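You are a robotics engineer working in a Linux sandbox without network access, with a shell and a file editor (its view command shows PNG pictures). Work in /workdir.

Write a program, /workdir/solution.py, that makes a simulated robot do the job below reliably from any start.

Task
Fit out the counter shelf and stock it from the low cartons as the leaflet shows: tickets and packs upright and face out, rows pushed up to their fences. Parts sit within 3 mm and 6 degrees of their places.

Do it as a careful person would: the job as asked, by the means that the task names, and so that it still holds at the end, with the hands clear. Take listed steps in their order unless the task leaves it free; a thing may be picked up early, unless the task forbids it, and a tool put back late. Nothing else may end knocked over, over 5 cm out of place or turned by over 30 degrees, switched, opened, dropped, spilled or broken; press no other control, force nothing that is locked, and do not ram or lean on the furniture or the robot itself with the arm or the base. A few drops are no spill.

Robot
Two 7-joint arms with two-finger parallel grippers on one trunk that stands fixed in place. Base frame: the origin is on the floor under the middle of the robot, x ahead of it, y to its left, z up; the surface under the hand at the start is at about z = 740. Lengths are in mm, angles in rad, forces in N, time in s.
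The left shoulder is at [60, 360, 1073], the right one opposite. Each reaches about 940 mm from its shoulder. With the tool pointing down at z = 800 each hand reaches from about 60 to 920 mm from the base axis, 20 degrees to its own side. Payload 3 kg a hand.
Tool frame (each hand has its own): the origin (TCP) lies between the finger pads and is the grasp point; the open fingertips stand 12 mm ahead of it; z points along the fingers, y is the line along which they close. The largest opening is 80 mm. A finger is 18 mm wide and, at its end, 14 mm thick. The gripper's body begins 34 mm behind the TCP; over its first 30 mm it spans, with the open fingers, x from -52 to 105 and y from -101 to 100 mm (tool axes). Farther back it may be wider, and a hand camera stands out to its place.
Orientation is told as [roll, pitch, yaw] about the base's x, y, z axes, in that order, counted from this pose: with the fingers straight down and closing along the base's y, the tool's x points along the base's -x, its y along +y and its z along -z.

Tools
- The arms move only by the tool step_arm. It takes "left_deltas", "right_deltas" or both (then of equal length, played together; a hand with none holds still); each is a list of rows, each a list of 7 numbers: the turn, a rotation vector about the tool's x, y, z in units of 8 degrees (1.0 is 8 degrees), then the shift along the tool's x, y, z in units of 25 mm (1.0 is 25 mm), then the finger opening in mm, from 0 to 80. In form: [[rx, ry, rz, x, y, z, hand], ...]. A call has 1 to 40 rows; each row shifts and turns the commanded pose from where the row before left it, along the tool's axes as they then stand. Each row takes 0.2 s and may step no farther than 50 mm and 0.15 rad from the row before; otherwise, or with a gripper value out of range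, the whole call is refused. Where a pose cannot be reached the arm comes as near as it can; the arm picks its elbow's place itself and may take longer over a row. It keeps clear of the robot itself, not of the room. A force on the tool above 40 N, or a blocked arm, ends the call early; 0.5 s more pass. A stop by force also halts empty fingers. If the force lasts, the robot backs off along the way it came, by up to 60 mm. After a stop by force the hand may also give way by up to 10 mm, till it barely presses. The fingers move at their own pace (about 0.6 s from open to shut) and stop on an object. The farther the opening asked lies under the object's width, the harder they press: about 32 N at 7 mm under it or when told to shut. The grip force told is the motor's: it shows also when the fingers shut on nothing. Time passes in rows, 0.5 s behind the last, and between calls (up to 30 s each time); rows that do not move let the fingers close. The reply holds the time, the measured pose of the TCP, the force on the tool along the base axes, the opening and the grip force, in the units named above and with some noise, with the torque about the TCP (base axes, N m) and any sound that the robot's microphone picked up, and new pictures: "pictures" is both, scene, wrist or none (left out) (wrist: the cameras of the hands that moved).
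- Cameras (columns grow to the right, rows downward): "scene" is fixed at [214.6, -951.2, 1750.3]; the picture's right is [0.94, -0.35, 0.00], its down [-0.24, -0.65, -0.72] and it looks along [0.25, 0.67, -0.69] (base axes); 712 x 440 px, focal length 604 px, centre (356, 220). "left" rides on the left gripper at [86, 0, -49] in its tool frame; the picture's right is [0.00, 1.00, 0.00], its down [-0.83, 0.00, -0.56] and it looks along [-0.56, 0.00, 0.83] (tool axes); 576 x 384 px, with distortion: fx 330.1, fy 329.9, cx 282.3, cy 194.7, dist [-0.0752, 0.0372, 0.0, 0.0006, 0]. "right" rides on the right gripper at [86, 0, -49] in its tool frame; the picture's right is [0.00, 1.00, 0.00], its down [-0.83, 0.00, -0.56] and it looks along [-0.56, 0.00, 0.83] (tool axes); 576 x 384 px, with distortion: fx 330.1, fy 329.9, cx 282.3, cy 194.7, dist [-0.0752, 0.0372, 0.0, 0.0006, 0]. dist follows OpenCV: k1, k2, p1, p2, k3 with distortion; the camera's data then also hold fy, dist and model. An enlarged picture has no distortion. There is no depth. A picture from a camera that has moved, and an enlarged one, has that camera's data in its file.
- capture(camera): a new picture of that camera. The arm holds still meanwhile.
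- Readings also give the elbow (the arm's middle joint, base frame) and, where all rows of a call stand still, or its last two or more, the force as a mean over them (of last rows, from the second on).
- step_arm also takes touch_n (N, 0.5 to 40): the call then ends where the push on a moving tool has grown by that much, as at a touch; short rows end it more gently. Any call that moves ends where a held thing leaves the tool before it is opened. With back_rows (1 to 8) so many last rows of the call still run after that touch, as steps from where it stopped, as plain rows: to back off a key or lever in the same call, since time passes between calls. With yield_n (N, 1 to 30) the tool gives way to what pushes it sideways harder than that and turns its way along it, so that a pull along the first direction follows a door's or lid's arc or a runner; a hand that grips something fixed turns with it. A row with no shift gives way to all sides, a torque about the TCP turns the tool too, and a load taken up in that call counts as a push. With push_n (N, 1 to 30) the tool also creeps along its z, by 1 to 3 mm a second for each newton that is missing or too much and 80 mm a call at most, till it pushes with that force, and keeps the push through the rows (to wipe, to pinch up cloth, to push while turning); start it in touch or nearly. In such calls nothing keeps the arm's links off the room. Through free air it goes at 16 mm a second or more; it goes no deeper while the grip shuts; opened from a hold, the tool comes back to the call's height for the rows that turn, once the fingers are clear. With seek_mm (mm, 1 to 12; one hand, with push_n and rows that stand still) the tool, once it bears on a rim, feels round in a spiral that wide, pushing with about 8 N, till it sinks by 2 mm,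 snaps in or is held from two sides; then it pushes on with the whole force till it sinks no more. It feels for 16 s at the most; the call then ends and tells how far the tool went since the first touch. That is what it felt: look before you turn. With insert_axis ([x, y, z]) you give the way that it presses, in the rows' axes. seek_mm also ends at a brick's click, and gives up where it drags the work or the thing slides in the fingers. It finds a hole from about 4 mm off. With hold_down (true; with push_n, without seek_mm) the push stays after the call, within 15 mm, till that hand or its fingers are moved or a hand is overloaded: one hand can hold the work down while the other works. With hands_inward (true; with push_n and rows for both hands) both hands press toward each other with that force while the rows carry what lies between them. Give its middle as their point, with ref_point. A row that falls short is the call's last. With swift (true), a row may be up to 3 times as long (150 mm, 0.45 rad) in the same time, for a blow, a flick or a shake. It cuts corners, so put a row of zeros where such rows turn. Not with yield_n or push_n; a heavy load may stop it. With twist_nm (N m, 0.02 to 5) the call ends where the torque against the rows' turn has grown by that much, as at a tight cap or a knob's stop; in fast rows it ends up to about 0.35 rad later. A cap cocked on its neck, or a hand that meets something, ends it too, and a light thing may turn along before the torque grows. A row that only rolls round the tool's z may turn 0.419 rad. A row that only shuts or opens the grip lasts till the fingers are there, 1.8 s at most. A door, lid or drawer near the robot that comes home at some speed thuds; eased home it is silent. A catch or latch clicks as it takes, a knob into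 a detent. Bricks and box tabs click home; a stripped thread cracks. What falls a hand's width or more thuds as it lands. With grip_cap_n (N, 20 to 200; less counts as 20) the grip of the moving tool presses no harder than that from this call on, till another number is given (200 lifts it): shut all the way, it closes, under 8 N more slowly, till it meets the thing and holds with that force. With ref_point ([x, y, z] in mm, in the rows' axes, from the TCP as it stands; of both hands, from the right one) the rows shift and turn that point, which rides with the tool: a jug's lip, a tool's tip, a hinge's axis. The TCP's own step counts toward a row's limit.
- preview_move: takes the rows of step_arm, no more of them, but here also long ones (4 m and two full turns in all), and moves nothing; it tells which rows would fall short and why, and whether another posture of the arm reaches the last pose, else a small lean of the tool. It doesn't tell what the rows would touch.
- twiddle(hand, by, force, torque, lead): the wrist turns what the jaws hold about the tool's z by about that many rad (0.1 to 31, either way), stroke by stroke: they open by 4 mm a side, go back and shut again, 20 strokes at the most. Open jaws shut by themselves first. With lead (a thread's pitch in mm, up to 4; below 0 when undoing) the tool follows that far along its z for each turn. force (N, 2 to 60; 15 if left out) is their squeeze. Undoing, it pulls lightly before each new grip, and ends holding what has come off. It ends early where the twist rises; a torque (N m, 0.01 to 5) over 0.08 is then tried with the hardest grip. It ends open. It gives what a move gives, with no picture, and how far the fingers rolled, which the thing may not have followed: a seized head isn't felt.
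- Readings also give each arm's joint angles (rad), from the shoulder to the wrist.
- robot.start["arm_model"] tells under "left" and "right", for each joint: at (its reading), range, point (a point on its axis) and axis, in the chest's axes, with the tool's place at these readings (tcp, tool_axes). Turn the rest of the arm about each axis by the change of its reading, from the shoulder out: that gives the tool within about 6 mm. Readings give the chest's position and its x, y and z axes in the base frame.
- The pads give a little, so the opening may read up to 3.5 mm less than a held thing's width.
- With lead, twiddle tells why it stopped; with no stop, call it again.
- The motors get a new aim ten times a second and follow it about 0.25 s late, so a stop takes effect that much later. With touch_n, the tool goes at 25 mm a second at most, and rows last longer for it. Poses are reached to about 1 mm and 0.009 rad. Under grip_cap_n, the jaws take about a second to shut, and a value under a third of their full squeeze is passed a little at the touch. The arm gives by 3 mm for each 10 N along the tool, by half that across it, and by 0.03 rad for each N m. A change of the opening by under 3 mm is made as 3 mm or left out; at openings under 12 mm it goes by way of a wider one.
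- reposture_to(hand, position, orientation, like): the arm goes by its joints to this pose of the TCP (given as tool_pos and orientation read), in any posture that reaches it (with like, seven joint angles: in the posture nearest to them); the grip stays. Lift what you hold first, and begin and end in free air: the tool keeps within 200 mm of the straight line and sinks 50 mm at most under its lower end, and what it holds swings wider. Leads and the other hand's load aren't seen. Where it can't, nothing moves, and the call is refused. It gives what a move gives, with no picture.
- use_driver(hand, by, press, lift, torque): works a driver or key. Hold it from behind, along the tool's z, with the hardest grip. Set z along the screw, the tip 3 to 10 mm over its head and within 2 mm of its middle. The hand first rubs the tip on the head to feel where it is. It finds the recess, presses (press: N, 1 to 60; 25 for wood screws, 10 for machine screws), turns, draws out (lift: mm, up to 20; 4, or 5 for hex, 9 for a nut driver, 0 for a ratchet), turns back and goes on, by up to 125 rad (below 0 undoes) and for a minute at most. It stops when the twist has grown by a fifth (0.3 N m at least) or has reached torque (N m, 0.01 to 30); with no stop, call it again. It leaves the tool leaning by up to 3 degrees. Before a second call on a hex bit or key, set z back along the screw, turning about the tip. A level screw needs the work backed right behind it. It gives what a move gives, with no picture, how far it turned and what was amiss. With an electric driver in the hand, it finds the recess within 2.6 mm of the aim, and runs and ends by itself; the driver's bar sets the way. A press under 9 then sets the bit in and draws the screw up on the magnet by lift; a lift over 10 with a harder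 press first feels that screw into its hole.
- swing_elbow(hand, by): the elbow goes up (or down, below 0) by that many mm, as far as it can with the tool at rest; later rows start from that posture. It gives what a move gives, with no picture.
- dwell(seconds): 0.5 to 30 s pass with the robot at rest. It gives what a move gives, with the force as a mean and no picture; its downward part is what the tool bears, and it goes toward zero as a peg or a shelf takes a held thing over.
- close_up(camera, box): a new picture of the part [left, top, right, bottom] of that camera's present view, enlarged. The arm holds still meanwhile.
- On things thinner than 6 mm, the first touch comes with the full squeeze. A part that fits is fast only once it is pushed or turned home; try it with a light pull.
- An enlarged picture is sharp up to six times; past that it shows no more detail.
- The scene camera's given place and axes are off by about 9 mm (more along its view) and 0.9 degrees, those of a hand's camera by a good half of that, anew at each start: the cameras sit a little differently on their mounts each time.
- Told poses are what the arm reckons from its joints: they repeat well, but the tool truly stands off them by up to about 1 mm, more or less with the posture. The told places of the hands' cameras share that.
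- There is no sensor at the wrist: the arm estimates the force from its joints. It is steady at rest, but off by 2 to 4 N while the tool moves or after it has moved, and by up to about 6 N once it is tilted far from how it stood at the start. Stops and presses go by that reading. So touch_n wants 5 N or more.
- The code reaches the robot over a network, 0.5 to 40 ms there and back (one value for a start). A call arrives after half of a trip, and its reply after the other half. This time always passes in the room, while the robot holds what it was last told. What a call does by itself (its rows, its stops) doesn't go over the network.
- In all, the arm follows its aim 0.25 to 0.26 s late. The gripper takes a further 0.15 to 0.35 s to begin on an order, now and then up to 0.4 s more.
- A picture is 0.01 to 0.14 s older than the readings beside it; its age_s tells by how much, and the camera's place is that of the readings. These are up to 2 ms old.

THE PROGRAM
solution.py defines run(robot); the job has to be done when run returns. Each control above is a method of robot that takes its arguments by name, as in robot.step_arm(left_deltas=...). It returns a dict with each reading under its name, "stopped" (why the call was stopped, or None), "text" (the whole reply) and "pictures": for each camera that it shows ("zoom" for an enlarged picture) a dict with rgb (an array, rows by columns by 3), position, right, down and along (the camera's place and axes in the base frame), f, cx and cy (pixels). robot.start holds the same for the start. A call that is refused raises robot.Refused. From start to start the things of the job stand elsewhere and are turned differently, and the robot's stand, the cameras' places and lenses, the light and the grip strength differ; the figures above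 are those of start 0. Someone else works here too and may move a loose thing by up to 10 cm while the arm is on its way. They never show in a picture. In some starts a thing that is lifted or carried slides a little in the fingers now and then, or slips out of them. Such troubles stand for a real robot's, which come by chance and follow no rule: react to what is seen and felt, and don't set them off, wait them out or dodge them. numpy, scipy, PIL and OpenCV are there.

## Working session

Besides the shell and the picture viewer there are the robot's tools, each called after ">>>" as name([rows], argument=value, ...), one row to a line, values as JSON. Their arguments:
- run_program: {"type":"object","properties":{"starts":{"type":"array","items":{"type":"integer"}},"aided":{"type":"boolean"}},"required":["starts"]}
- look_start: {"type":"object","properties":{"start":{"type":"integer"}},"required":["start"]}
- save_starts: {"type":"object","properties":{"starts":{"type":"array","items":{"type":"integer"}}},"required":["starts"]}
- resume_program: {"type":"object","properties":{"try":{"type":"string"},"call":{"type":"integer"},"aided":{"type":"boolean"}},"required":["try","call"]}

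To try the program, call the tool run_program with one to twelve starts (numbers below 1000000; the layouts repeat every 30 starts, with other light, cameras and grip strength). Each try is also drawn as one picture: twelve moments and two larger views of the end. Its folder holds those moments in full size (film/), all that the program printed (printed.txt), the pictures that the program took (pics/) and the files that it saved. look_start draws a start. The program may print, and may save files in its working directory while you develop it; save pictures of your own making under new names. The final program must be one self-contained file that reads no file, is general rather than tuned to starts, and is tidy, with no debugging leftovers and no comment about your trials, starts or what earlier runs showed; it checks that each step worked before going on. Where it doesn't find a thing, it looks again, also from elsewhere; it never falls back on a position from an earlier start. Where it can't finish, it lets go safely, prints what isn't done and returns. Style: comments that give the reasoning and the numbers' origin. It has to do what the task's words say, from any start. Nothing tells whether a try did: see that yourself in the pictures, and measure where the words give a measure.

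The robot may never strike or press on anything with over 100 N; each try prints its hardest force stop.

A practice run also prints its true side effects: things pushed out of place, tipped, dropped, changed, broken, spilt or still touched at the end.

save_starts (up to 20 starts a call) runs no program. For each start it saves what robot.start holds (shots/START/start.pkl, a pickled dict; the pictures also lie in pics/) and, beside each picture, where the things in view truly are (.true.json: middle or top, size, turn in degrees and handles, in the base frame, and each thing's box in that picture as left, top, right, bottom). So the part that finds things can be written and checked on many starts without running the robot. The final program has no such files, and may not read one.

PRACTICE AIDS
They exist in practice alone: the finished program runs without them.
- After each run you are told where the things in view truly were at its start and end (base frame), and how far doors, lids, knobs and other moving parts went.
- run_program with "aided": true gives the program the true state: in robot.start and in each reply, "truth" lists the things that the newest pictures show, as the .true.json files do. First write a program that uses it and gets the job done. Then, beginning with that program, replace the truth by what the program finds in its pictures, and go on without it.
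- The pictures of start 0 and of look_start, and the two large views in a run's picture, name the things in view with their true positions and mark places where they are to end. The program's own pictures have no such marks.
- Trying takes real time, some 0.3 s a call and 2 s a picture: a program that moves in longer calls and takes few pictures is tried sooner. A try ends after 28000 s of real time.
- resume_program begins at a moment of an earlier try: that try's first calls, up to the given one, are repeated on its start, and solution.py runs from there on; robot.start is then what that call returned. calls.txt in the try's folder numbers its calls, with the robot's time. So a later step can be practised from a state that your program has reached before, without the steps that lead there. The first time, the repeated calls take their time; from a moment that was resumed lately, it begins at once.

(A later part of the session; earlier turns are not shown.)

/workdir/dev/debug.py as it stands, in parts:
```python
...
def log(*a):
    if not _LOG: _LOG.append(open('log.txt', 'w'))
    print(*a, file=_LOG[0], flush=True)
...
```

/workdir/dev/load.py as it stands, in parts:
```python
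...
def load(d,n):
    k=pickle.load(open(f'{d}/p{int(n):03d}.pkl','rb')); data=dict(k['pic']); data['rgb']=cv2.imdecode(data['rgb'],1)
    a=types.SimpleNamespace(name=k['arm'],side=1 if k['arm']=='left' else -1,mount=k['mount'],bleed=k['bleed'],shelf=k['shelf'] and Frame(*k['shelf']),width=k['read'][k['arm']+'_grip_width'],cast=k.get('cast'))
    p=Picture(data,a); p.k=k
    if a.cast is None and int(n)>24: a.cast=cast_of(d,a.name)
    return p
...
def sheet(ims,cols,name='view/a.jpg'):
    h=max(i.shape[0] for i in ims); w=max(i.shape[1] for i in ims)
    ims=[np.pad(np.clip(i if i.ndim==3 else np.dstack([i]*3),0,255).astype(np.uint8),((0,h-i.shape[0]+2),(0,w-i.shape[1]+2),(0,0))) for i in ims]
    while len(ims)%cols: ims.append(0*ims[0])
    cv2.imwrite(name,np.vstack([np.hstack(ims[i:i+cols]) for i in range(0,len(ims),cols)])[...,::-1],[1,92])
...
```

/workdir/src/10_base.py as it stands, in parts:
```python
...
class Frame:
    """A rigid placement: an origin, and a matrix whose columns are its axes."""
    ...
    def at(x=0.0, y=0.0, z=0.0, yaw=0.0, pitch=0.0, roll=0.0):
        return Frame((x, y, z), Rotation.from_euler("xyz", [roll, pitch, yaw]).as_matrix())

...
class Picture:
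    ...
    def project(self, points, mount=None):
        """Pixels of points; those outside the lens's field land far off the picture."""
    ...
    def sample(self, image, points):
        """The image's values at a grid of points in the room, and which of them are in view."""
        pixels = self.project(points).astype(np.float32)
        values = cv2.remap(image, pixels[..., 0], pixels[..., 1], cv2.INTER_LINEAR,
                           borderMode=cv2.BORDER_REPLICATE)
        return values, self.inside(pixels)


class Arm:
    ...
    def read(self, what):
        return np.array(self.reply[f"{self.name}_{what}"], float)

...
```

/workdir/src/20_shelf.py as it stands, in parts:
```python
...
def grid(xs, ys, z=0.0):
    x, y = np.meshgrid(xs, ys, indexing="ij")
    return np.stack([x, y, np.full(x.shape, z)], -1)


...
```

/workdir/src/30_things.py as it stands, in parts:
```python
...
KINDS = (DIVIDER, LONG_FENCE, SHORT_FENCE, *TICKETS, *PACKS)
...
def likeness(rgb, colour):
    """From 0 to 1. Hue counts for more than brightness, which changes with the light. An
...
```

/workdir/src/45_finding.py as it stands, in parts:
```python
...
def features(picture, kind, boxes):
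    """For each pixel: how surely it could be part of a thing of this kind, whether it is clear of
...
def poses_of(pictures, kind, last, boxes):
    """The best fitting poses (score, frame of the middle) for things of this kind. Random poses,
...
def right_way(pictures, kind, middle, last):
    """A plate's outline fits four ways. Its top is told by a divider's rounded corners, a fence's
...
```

```bash
cd /workdir && cat > dev/ev7.py <<'E'
exec(open('/workdir/dev/load.py').read())
import re,os,collections
rows=[]
for f in sorted(glob.glob('runs/0[1-9]*/log.txt')):
    d=os.path.dirname(f)
    if int(d[5:8])<17: continue
    for l in open(f):
        m=re.match(r'see (.*?) (\d+) (\S+) \[(.*?)\] (\S+) (.*)',l)
        if not m: continue
        kind=[k for k in KINDS if k.name==m[1]][0]
        if kind.is_pack or float(m[3])<.24: continue
        try: p=load(d,m[2])
        except Exception as e: continue
        fr=Frame.at(*map(float,m[4].split()),np.radians(float(m[5])))
        e=re.match(r'err \[(.*?)\] yaw \S+ tilt (\d+)',m[6]); ok=bool(e) and int(e[2])<9 and np.abs(np.array(e[1].split(),float)[:2]).max()<3.5
        if not p.k['truth']: continue
        xs, ys = np.array([-7, 0, 7]), kind.end * np.linspace(-0.9, 0.9, 24)
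        left, middle, right = likeness(p.sample(p.rgb, fr(grid(xs, ys)))[0], kind.colours[0])
        ys = kind.end * np.array([1, 1, -1, -1]) + [-2, 2, 2, -2]
        sh = np.log(p.sample(p.rgb, fr(grid([-0.5, 0, 0.5], ys)))[0].mean(0) + 8)
        en=np.sort(np.linalg.norm(sh[::2] - sh[1::2], axis=1))
        rows.append((kind.name,ok,en[0],en[1],np.sort(middle)[2]/np.median(middle),max(np.median(left), np.median(right))/np.median(middle),float(m[3]),d,m[2]))
for k in KINDS[:6]:
    A=np.array([r[2:7] for r in rows if r[0]==k.name and r[1]])
    print(k.name,len(A),'min',A.min(0),'p5',np.percentile(A,5,0),'p95',np.percentile(A,95,0),'max',A.max(0))
for r in rows:
    if not r[1]: print(r[0],np.array(r[2:7]),r[7:])
E
python3 dev/ev7.py
```

```text
divider 216 min [0.13 0.67 0.28 0.01 0.26] p5 [0.42 0.75 0.32 0.01 0.33] p95 [1.1  1.56 0.79 0.13 0.63] max [1.36 2.03 0.86 1.42 0.66]
long fence 81 min [0.05 0.98 0.65 0.07 0.42] p5 [0.43 1.19 0.75 0.09 0.46] p95 [2.05 3.77 0.99 0.33 0.76] max [2.41 4.37 1.   0.48 0.82]
short fence 39 min [0.01 0.82 0.02 0.1  0.44] p5 [0.07 0.88 0.02 0.1  0.45] p95 [2.46 3.91 1.   0.31 0.84] max [2.53 4.76 1.   0.33 0.85]
blue ticket 37 min [0.63 0.96 0.48 0.01 0.51] p5 [0.68 0.98 0.5  0.01 0.59] p95 [1.44 1.77 0.91 0.12 0.77] max [2.26 2.74 0.94 0.15 0.81]
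yellow ticket 39 min [0.05 0.27 0.14 0.03 0.27] p5 [0.23 0.44 0.36 0.05 0.38] p95 [1.64 2.17 0.88 0.4  0.65] max [1.76 2.24 0.93 0.61 0.68]
purple ticket 36 min [0.55 0.69 0.68 0.04 0.37] p5 [0.61 0.72 0.71 0.04 0.51] p95 [1.43 3.03 0.96 0.53 0.82] max [1.7  3.33 0.98 0.67 0.83]
divider [0.01 1.35 0.04 0.03 0.29] ('runs/017_start11', '62')
purple ticket [0.89 1.76 0.64 0.3  0.65] ('runs/017_start11', '211')
divider [0.03 1.27 0.02 0.02 0.34] ('runs/017_start20', '65')
divider [0.38 0.85 0.44 0.11 0.38] ('runs/017_start20', '81')
divider [0.   1.69 0.02 0.02 0.26] ('runs/017_start48', '81')
divider [0.04 1.85 0.05 0.04 0.28] ('runs/017_start62', '56')
divider [0.01 1.33 0.02 0.03 0.32] ('runs/017_start65', '65')
divider [0.02 1.43 0.04 0.03 0.3 ] ('runs/020_start11', '62')
divider [0.1  1.17 0.03 0.02 0.3 ] ('runs/020_start16', '71')
divider [0.04 1.81 0.03 0.03 0.26] ('runs/020_start20', '65')
divider [0.01 2.29 0.04 0.03 0.28] ('runs/020_start20', '67')
divider [0.05 1.28 0.02 0.02 0.34] ('runs/020_start4', '64')
blue ticket [0.76 1.02 0.89 0.05 0.73] ('runs/020_start4', '160')
divider [0.06 1.37 0.03 0.03 0.28] ('runs/020_start40', '72')
divider [0.01 2.15 0.03 0.03 0.28] ('runs/021_start20', '75')
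divider [0.01 2.11 0.05 0.03 0.28] ('runs/021_start20', '77')
divider [0.06 1.33 0.02 0.02 0.32] ('runs/021_start36', '68')
divider [0.01 1.42 0.03 0.02 0.29] ('runs/021_start37', '66')
divider [0.02 1.36 0.01 0.02 0.32] ('runs/021_start38', '68')
divider [0.05 1.61 0.01 0.02 0.3 ] ('runs/021_start39', '97')
divider [0.02 1.51 0.02 0.02 0.29] ('runs/021_start39', '105')
divider [0.03 1.62 0.02 0.02 0.29] ('runs/021_start39', '111')
divider [0.06 1.56 0.01 0.02 0.28] ('runs/021_start39', '123')
divider [0.01 1.53 0.02 0.02 0.28] ('runs/021_start39', '131')
divider [0.01 1.33 0.02 0.02 0.33] ('runs/021_start4', '68')
divider [0.01 1.51 0.06 0.04 0.27] ('runs/021_start41', '66')
yellow ticket [0.25 0.39 0.83 0.21 0.62] ('runs/024_start66', '258')
long fence [0.01 1.1  0.23 0.22 0.51] ('runs/024_start67', '122')
long fence [0.01 1.42 0.23 0.22 0.51] ('runs/024_start67', '150')
long fence [0.02 0.83 0.56 1.   0.41] ('runs/024_start67', '152')
long fence [0.05 1.03 0.48 1.01 0.43] ('runs/024_start67', '154')
long fence [0.01 1.31 0.32 0.25 0.48] ('runs/024_start67', '162')
long fence [0.01 1.02 0.33 0.25 0.49] ('runs/024_start67', '164')
long fence [0.   0.9  0.52 1.   0.41] ('runs/024_start67', '166')
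long fence [0.06 1.06 0.54 1.01 0.43] ('runs/024_start67', '168')
long fence [0.02 0.41 0.39 1.   0.4 ] ('runs/024_start67', '170')
long fence [0.24 0.38 0.48 1.   0.42] ('runs/024_start67', '172')
long fence [0.33 0.35 0.39 1.   0.43] ('runs/024_start67', '174')
long fence [0.09 1.3  0.52 1.   0.38] ('runs/024_start67', '181')
long fence [0.08 1.64 0.4  0.99 0.41] ('runs/024_start67', '183')
long fence [0.33 0.4  0.37 1.   0.42] ('runs/024_start67', '185')
long fence [0.29 0.34 0.42 1.   0.42] ('runs/024_start67', '192')
long fence [0.35 0.37 0.38 1.   0.43] ('runs/024_start67', '199')
long fence [0.75 0.77 0.48 0.99 0.5 ] ('runs/024_start67', '228')
long fence [0.7  0.74 0.5  0.99 0.5 ] ('runs/024_start67', '235')
long fence [0.63 0.75 0.62 0.99 0.51] ('runs/024_start67', '242')
long fence [0.68 0.75 0.54 0.99 0.49] ('runs/024_start67', '249')
long fence [0.67 0.69 0.61 0.99 0.49] ('runs/024_start67', '256')
yellow ticket [0.04 1.36 0.54 0.38 0.24] ('runs/024_start67', '295')
divider [0.07 1.4  0.02 0.04 0.26] ('runs/024_start68', '149')
divider [0.03 1.05 0.04 0.04 0.26] ('runs/024_start68', '165')
blue ticket [0.07 0.71 0.85 0.98 0.4 ] ('runs/024_start68', '281')
blue ticket [0.04 2.38 0.69 0.95 0.41] ('runs/024_start68', '283')
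blue ticket [0.01 1.53 0.61 0.98 0.39] ('runs/024_start68', '285')
blue ticket [0.03 1.36 0.66 0.98 0.36] ('runs/024_start68', '287')
blue ticket [0.08 0.76 0.83 0.85 0.32] ('runs/024_start68', '289')
blue ticket [0.28 0.78 0.78 1.03 0.26] ('runs/024_start68', '291')
blue ticket [0.41 0.73 0.9  1.05 0.26] ('runs/024_start68', '297')
blue ticket [0.28 1.54 0.58 0.73 0.27] ('runs/024_start68', '299')
blue ticket [0.36 0.78 0.82 0.96 0.25] ('runs/024_start68', '301')
blue ticket [0.41 1.23 0.59 0.81 0.29] ('runs/024_start68', '308')
blue ticket [0.42 0.75 0.76 1.08 0.29] ('runs/024_start68', '314')
divider [0.02 2.29 0.06 0.05 0.24] ('runs/024_start70', '119')
divider [0.02 2.58 0.08 0.05 0.24] ('runs/024_start70', '135')
long fence [0.02 1.6  0.16 0.2  0.26] ('runs/024_start70', '247')
long fence [0.02 1.06 0.19 0.21 0.25] ('runs/024_start70', '263')
long fence [0.01 0.88 0.02 0.17 0.24] ('runs/024_start70', '293')
long fence [0.01 1.38 0.19 0.21 0.25] ('runs/024_start70', '315')
divider [0.03 1.19 0.03 0.02 0.28] ('runs/024_start71', '136')
divider [0.06 1.24 0.02 0.02 0.28] ('runs/024_start71', '144')
divider [0.04 1.13 0.42 0.28 0.32] ('runs/024_start73', '54')
divider [0.14 1.19 0.55 0.37 0.37] ('runs/024_start73', '56')
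divider [0.08 1.42 0.57 0.57 0.35] ('runs/024_start73', '58')
divider [0.05 1.43 0.65 0.3  0.33] ('runs/024_start73', '107')
divider [0.09 1.41 0.46 0.43 0.38] ('runs/024_start73', '117')
divider [0.08 1.36 0.67 0.3  0.35] ('runs/024_start73', '121')
divider [0.06 1.43 0.7  0.35 0.33] ('runs/024_start73', '123')
divider [0.05 1.35 0.03 0.03 0.26] ('runs/024_start73', '129')
divider [0.09 1.42 0.58 0.66 0.36] ('runs/024_start73', '135')
yellow ticket [0.02 1.08 0.86 0.97 0.24] ('runs/024_start73', '336')
blue ticket [0.17 0.66 0.23 0.96 0.24] ('runs/024_start74', '211')
blue ticket [0.06 0.6  0.14 1.04 0.24] ('runs/024_start74', '213')
blue ticket [0.07 0.62 0.13 0.97 0.24] ('runs/024_start74', '217')
divider [0.23 0.95 0.68 0.03 0.47] ('runs/045_start71', '95')
divider [0.05 0.84 0.02 0.04 0.3 ] ('runs/045_start71', '311')
```

```bash
cd /workdir && sed -i 's/^    if not r\[1\]: print/    if r[1] and (r[2]<.2 or r[4]<.2 or r[5]>.7): print/; /^for k in KINDS/,+2d' dev/ev7.py && python3 dev/ev7.py; cat > dev/ev8.py <<'E'
# offline evaluation of locate on saved loc datasets: ev8.py RUN:N ... | GLOB
exec(open('/workdir/dev/load.py').read())
import time,os
def log(*a): pass
def draw(p,kind,f,col):
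    c=np.reshape(np.meshgrid(*[(-1,1)]*3),(3,8)).T; px=p.project(f(c*[kind.thickness/2,kind.length/2,kind.height/2]))
    for i in range(8):
        for j in range(i):
            if np.sum(c[i]!=c[j])==1: cv2.line(p.im,tuple(np.int32(px[i]*8)),tuple(np.int32(px[j]*8)),col,1,cv2.LINE_AA,3)
def case(f):
    d=os.path.dirname(f); n=int(f[-7:-3]); st=pickle.load(open(f,'rb')); kind=[k for k in KINDS if k.name==st['kind']][0]
    ns=sorted(int(os.path.basename(g)[1:-4]) for g in glob.glob(d+'/p*.pkl')); ns=[k for k in ns if k<=n][-5:]
    return [load(d,k) for k in ns],kind,Frame(*st['last']),[(Frame(o,a),h) for o,a,h in st['boxes']],st['truth']
def files(args):
    out=[]
    for a in args:
        r,_,n=a.partition(':'); out+=sorted(glob.glob(f'runs/{r}*/loc{int(n):04d}.pk' if n else f'runs/{r}*/loc*.pk'))
    return out
if __name__=='__main__':
  ims=[]
  for f in files(sys.argv[1:]):
    ps,kind,last,boxes,t=case(f)
    F=poses_of(ps,kind,last,boxes); s,m=F[0]
    if not kind.is_pack: m=right_way(ps,kind,m,last)
    e=Rotation.from_matrix(m.axes).as_euler('ZXY',True)
    print(f[5:8],f.split('start')[1][:-3],kind.name[:8],f'{s:.2f}/{F[1][0] if F[1:] else 0:.2f}',m.origin.round().astype(int),e.round().astype(int),t and f"err {(m.origin-t['centre']).round().astype(int)} y{t['yaw']+90:.0f} t{t['tilt']}")
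    for i,p in enumerate([ps[0],ps[0],ps[1]]):
        ft=features(p,kind,boxes)
        p.im=p.rgb.astype(np.uint8) if i==0 else np.uint8(np.dstack([ft[...,0]*255,ft[...,0]*255,ft[...,0]*155+100*(1-ft[...,1])]))
        draw(p,kind,m,(255,0,0)); ims.append(p.im[::-1,::-1])
  sheet(ims[:9],3)
E
python3 dev/ev8.py 045_start71:397 045_start66:47
```

```text
yellow ticket [0.88 1.73 0.14 0.06 0.42] ('runs/017_start11', '191')
short fence [0.19 2.45 0.78 0.21 0.48] ('runs/017_start31', '134')
long fence [0.05 2.28 1.   0.19 0.59] ('runs/024_start67', '120')
long fence [0.1  2.04 1.   0.2  0.58] ('runs/024_start67', '158')
long fence [0.13 3.02 1.   0.17 0.61] ('runs/024_start67', '160')
yellow ticket [0.05 1.54 0.51 0.56 0.27] ('runs/024_start67', '287')
short fence [0.08 0.88 0.02 0.14 0.44] ('runs/024_start70', '177')
short fence [0.01 0.89 0.02 0.17 0.45] ('runs/024_start70', '179')
short fence [0.05 0.89 0.02 0.17 0.45] ('runs/024_start70', '189')
short fence [0.12 1.02 0.02 0.13 0.47] ('runs/024_start70', '237')
short fence [0.07 0.82 0.02 0.18 0.44] ('runs/024_start70', '239')
yellow ticket [0.18 0.78 0.66 0.28 0.38] ('runs/024_start73', '259')
divider [1.35 1.4  0.62 1.35 0.5 ] ('runs/045_start66', '70')
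divider [1.27 1.27 0.58 1.42 0.48] ('runs/045_start66', '72')
divider [0.13 1.21 0.76 0.03 0.5 ] ('runs/045_start71', '82')
045 71/loc0397 long fen 0.09/0.09 [438 345 761] [ 39   0 -32] err [-39  58  -4] y-1 t30
045 66/loc0047 divider 0.38/0.00 [372 163 768] [ -6   2 -94] err [ 6 -1  6] y-1 t70
```

View /workdir/view/a.jpg

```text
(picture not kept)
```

```bash
cd /workdir && cat > /tmp/f.py <<'E'
import sys; sys.argv=sys.argv[:1]; __name__='x'
exec(open('/workdir/dev/ev8.py').read())
ims=[]
for d,n in [('045_start71',389),('045_start71',391),('024_start67',138),('045_start66',41),('045_start69',41)]:
    p=load('runs/'+d,n); rgb=cv2.GaussianBlur(p.rgb,(0,0),1)/np.float32(p.arm.cast); r,g,b=rgb.transpose(2,0,1)+8
    ims+=[cv2.resize(x[::-1,::-1],None,fx=.7,fy=.7) for x in (rgb,(b/r-1)*1000)]
sheet(ims,4)
E
python3 /tmp/f.py
```

```text
(no output)
```

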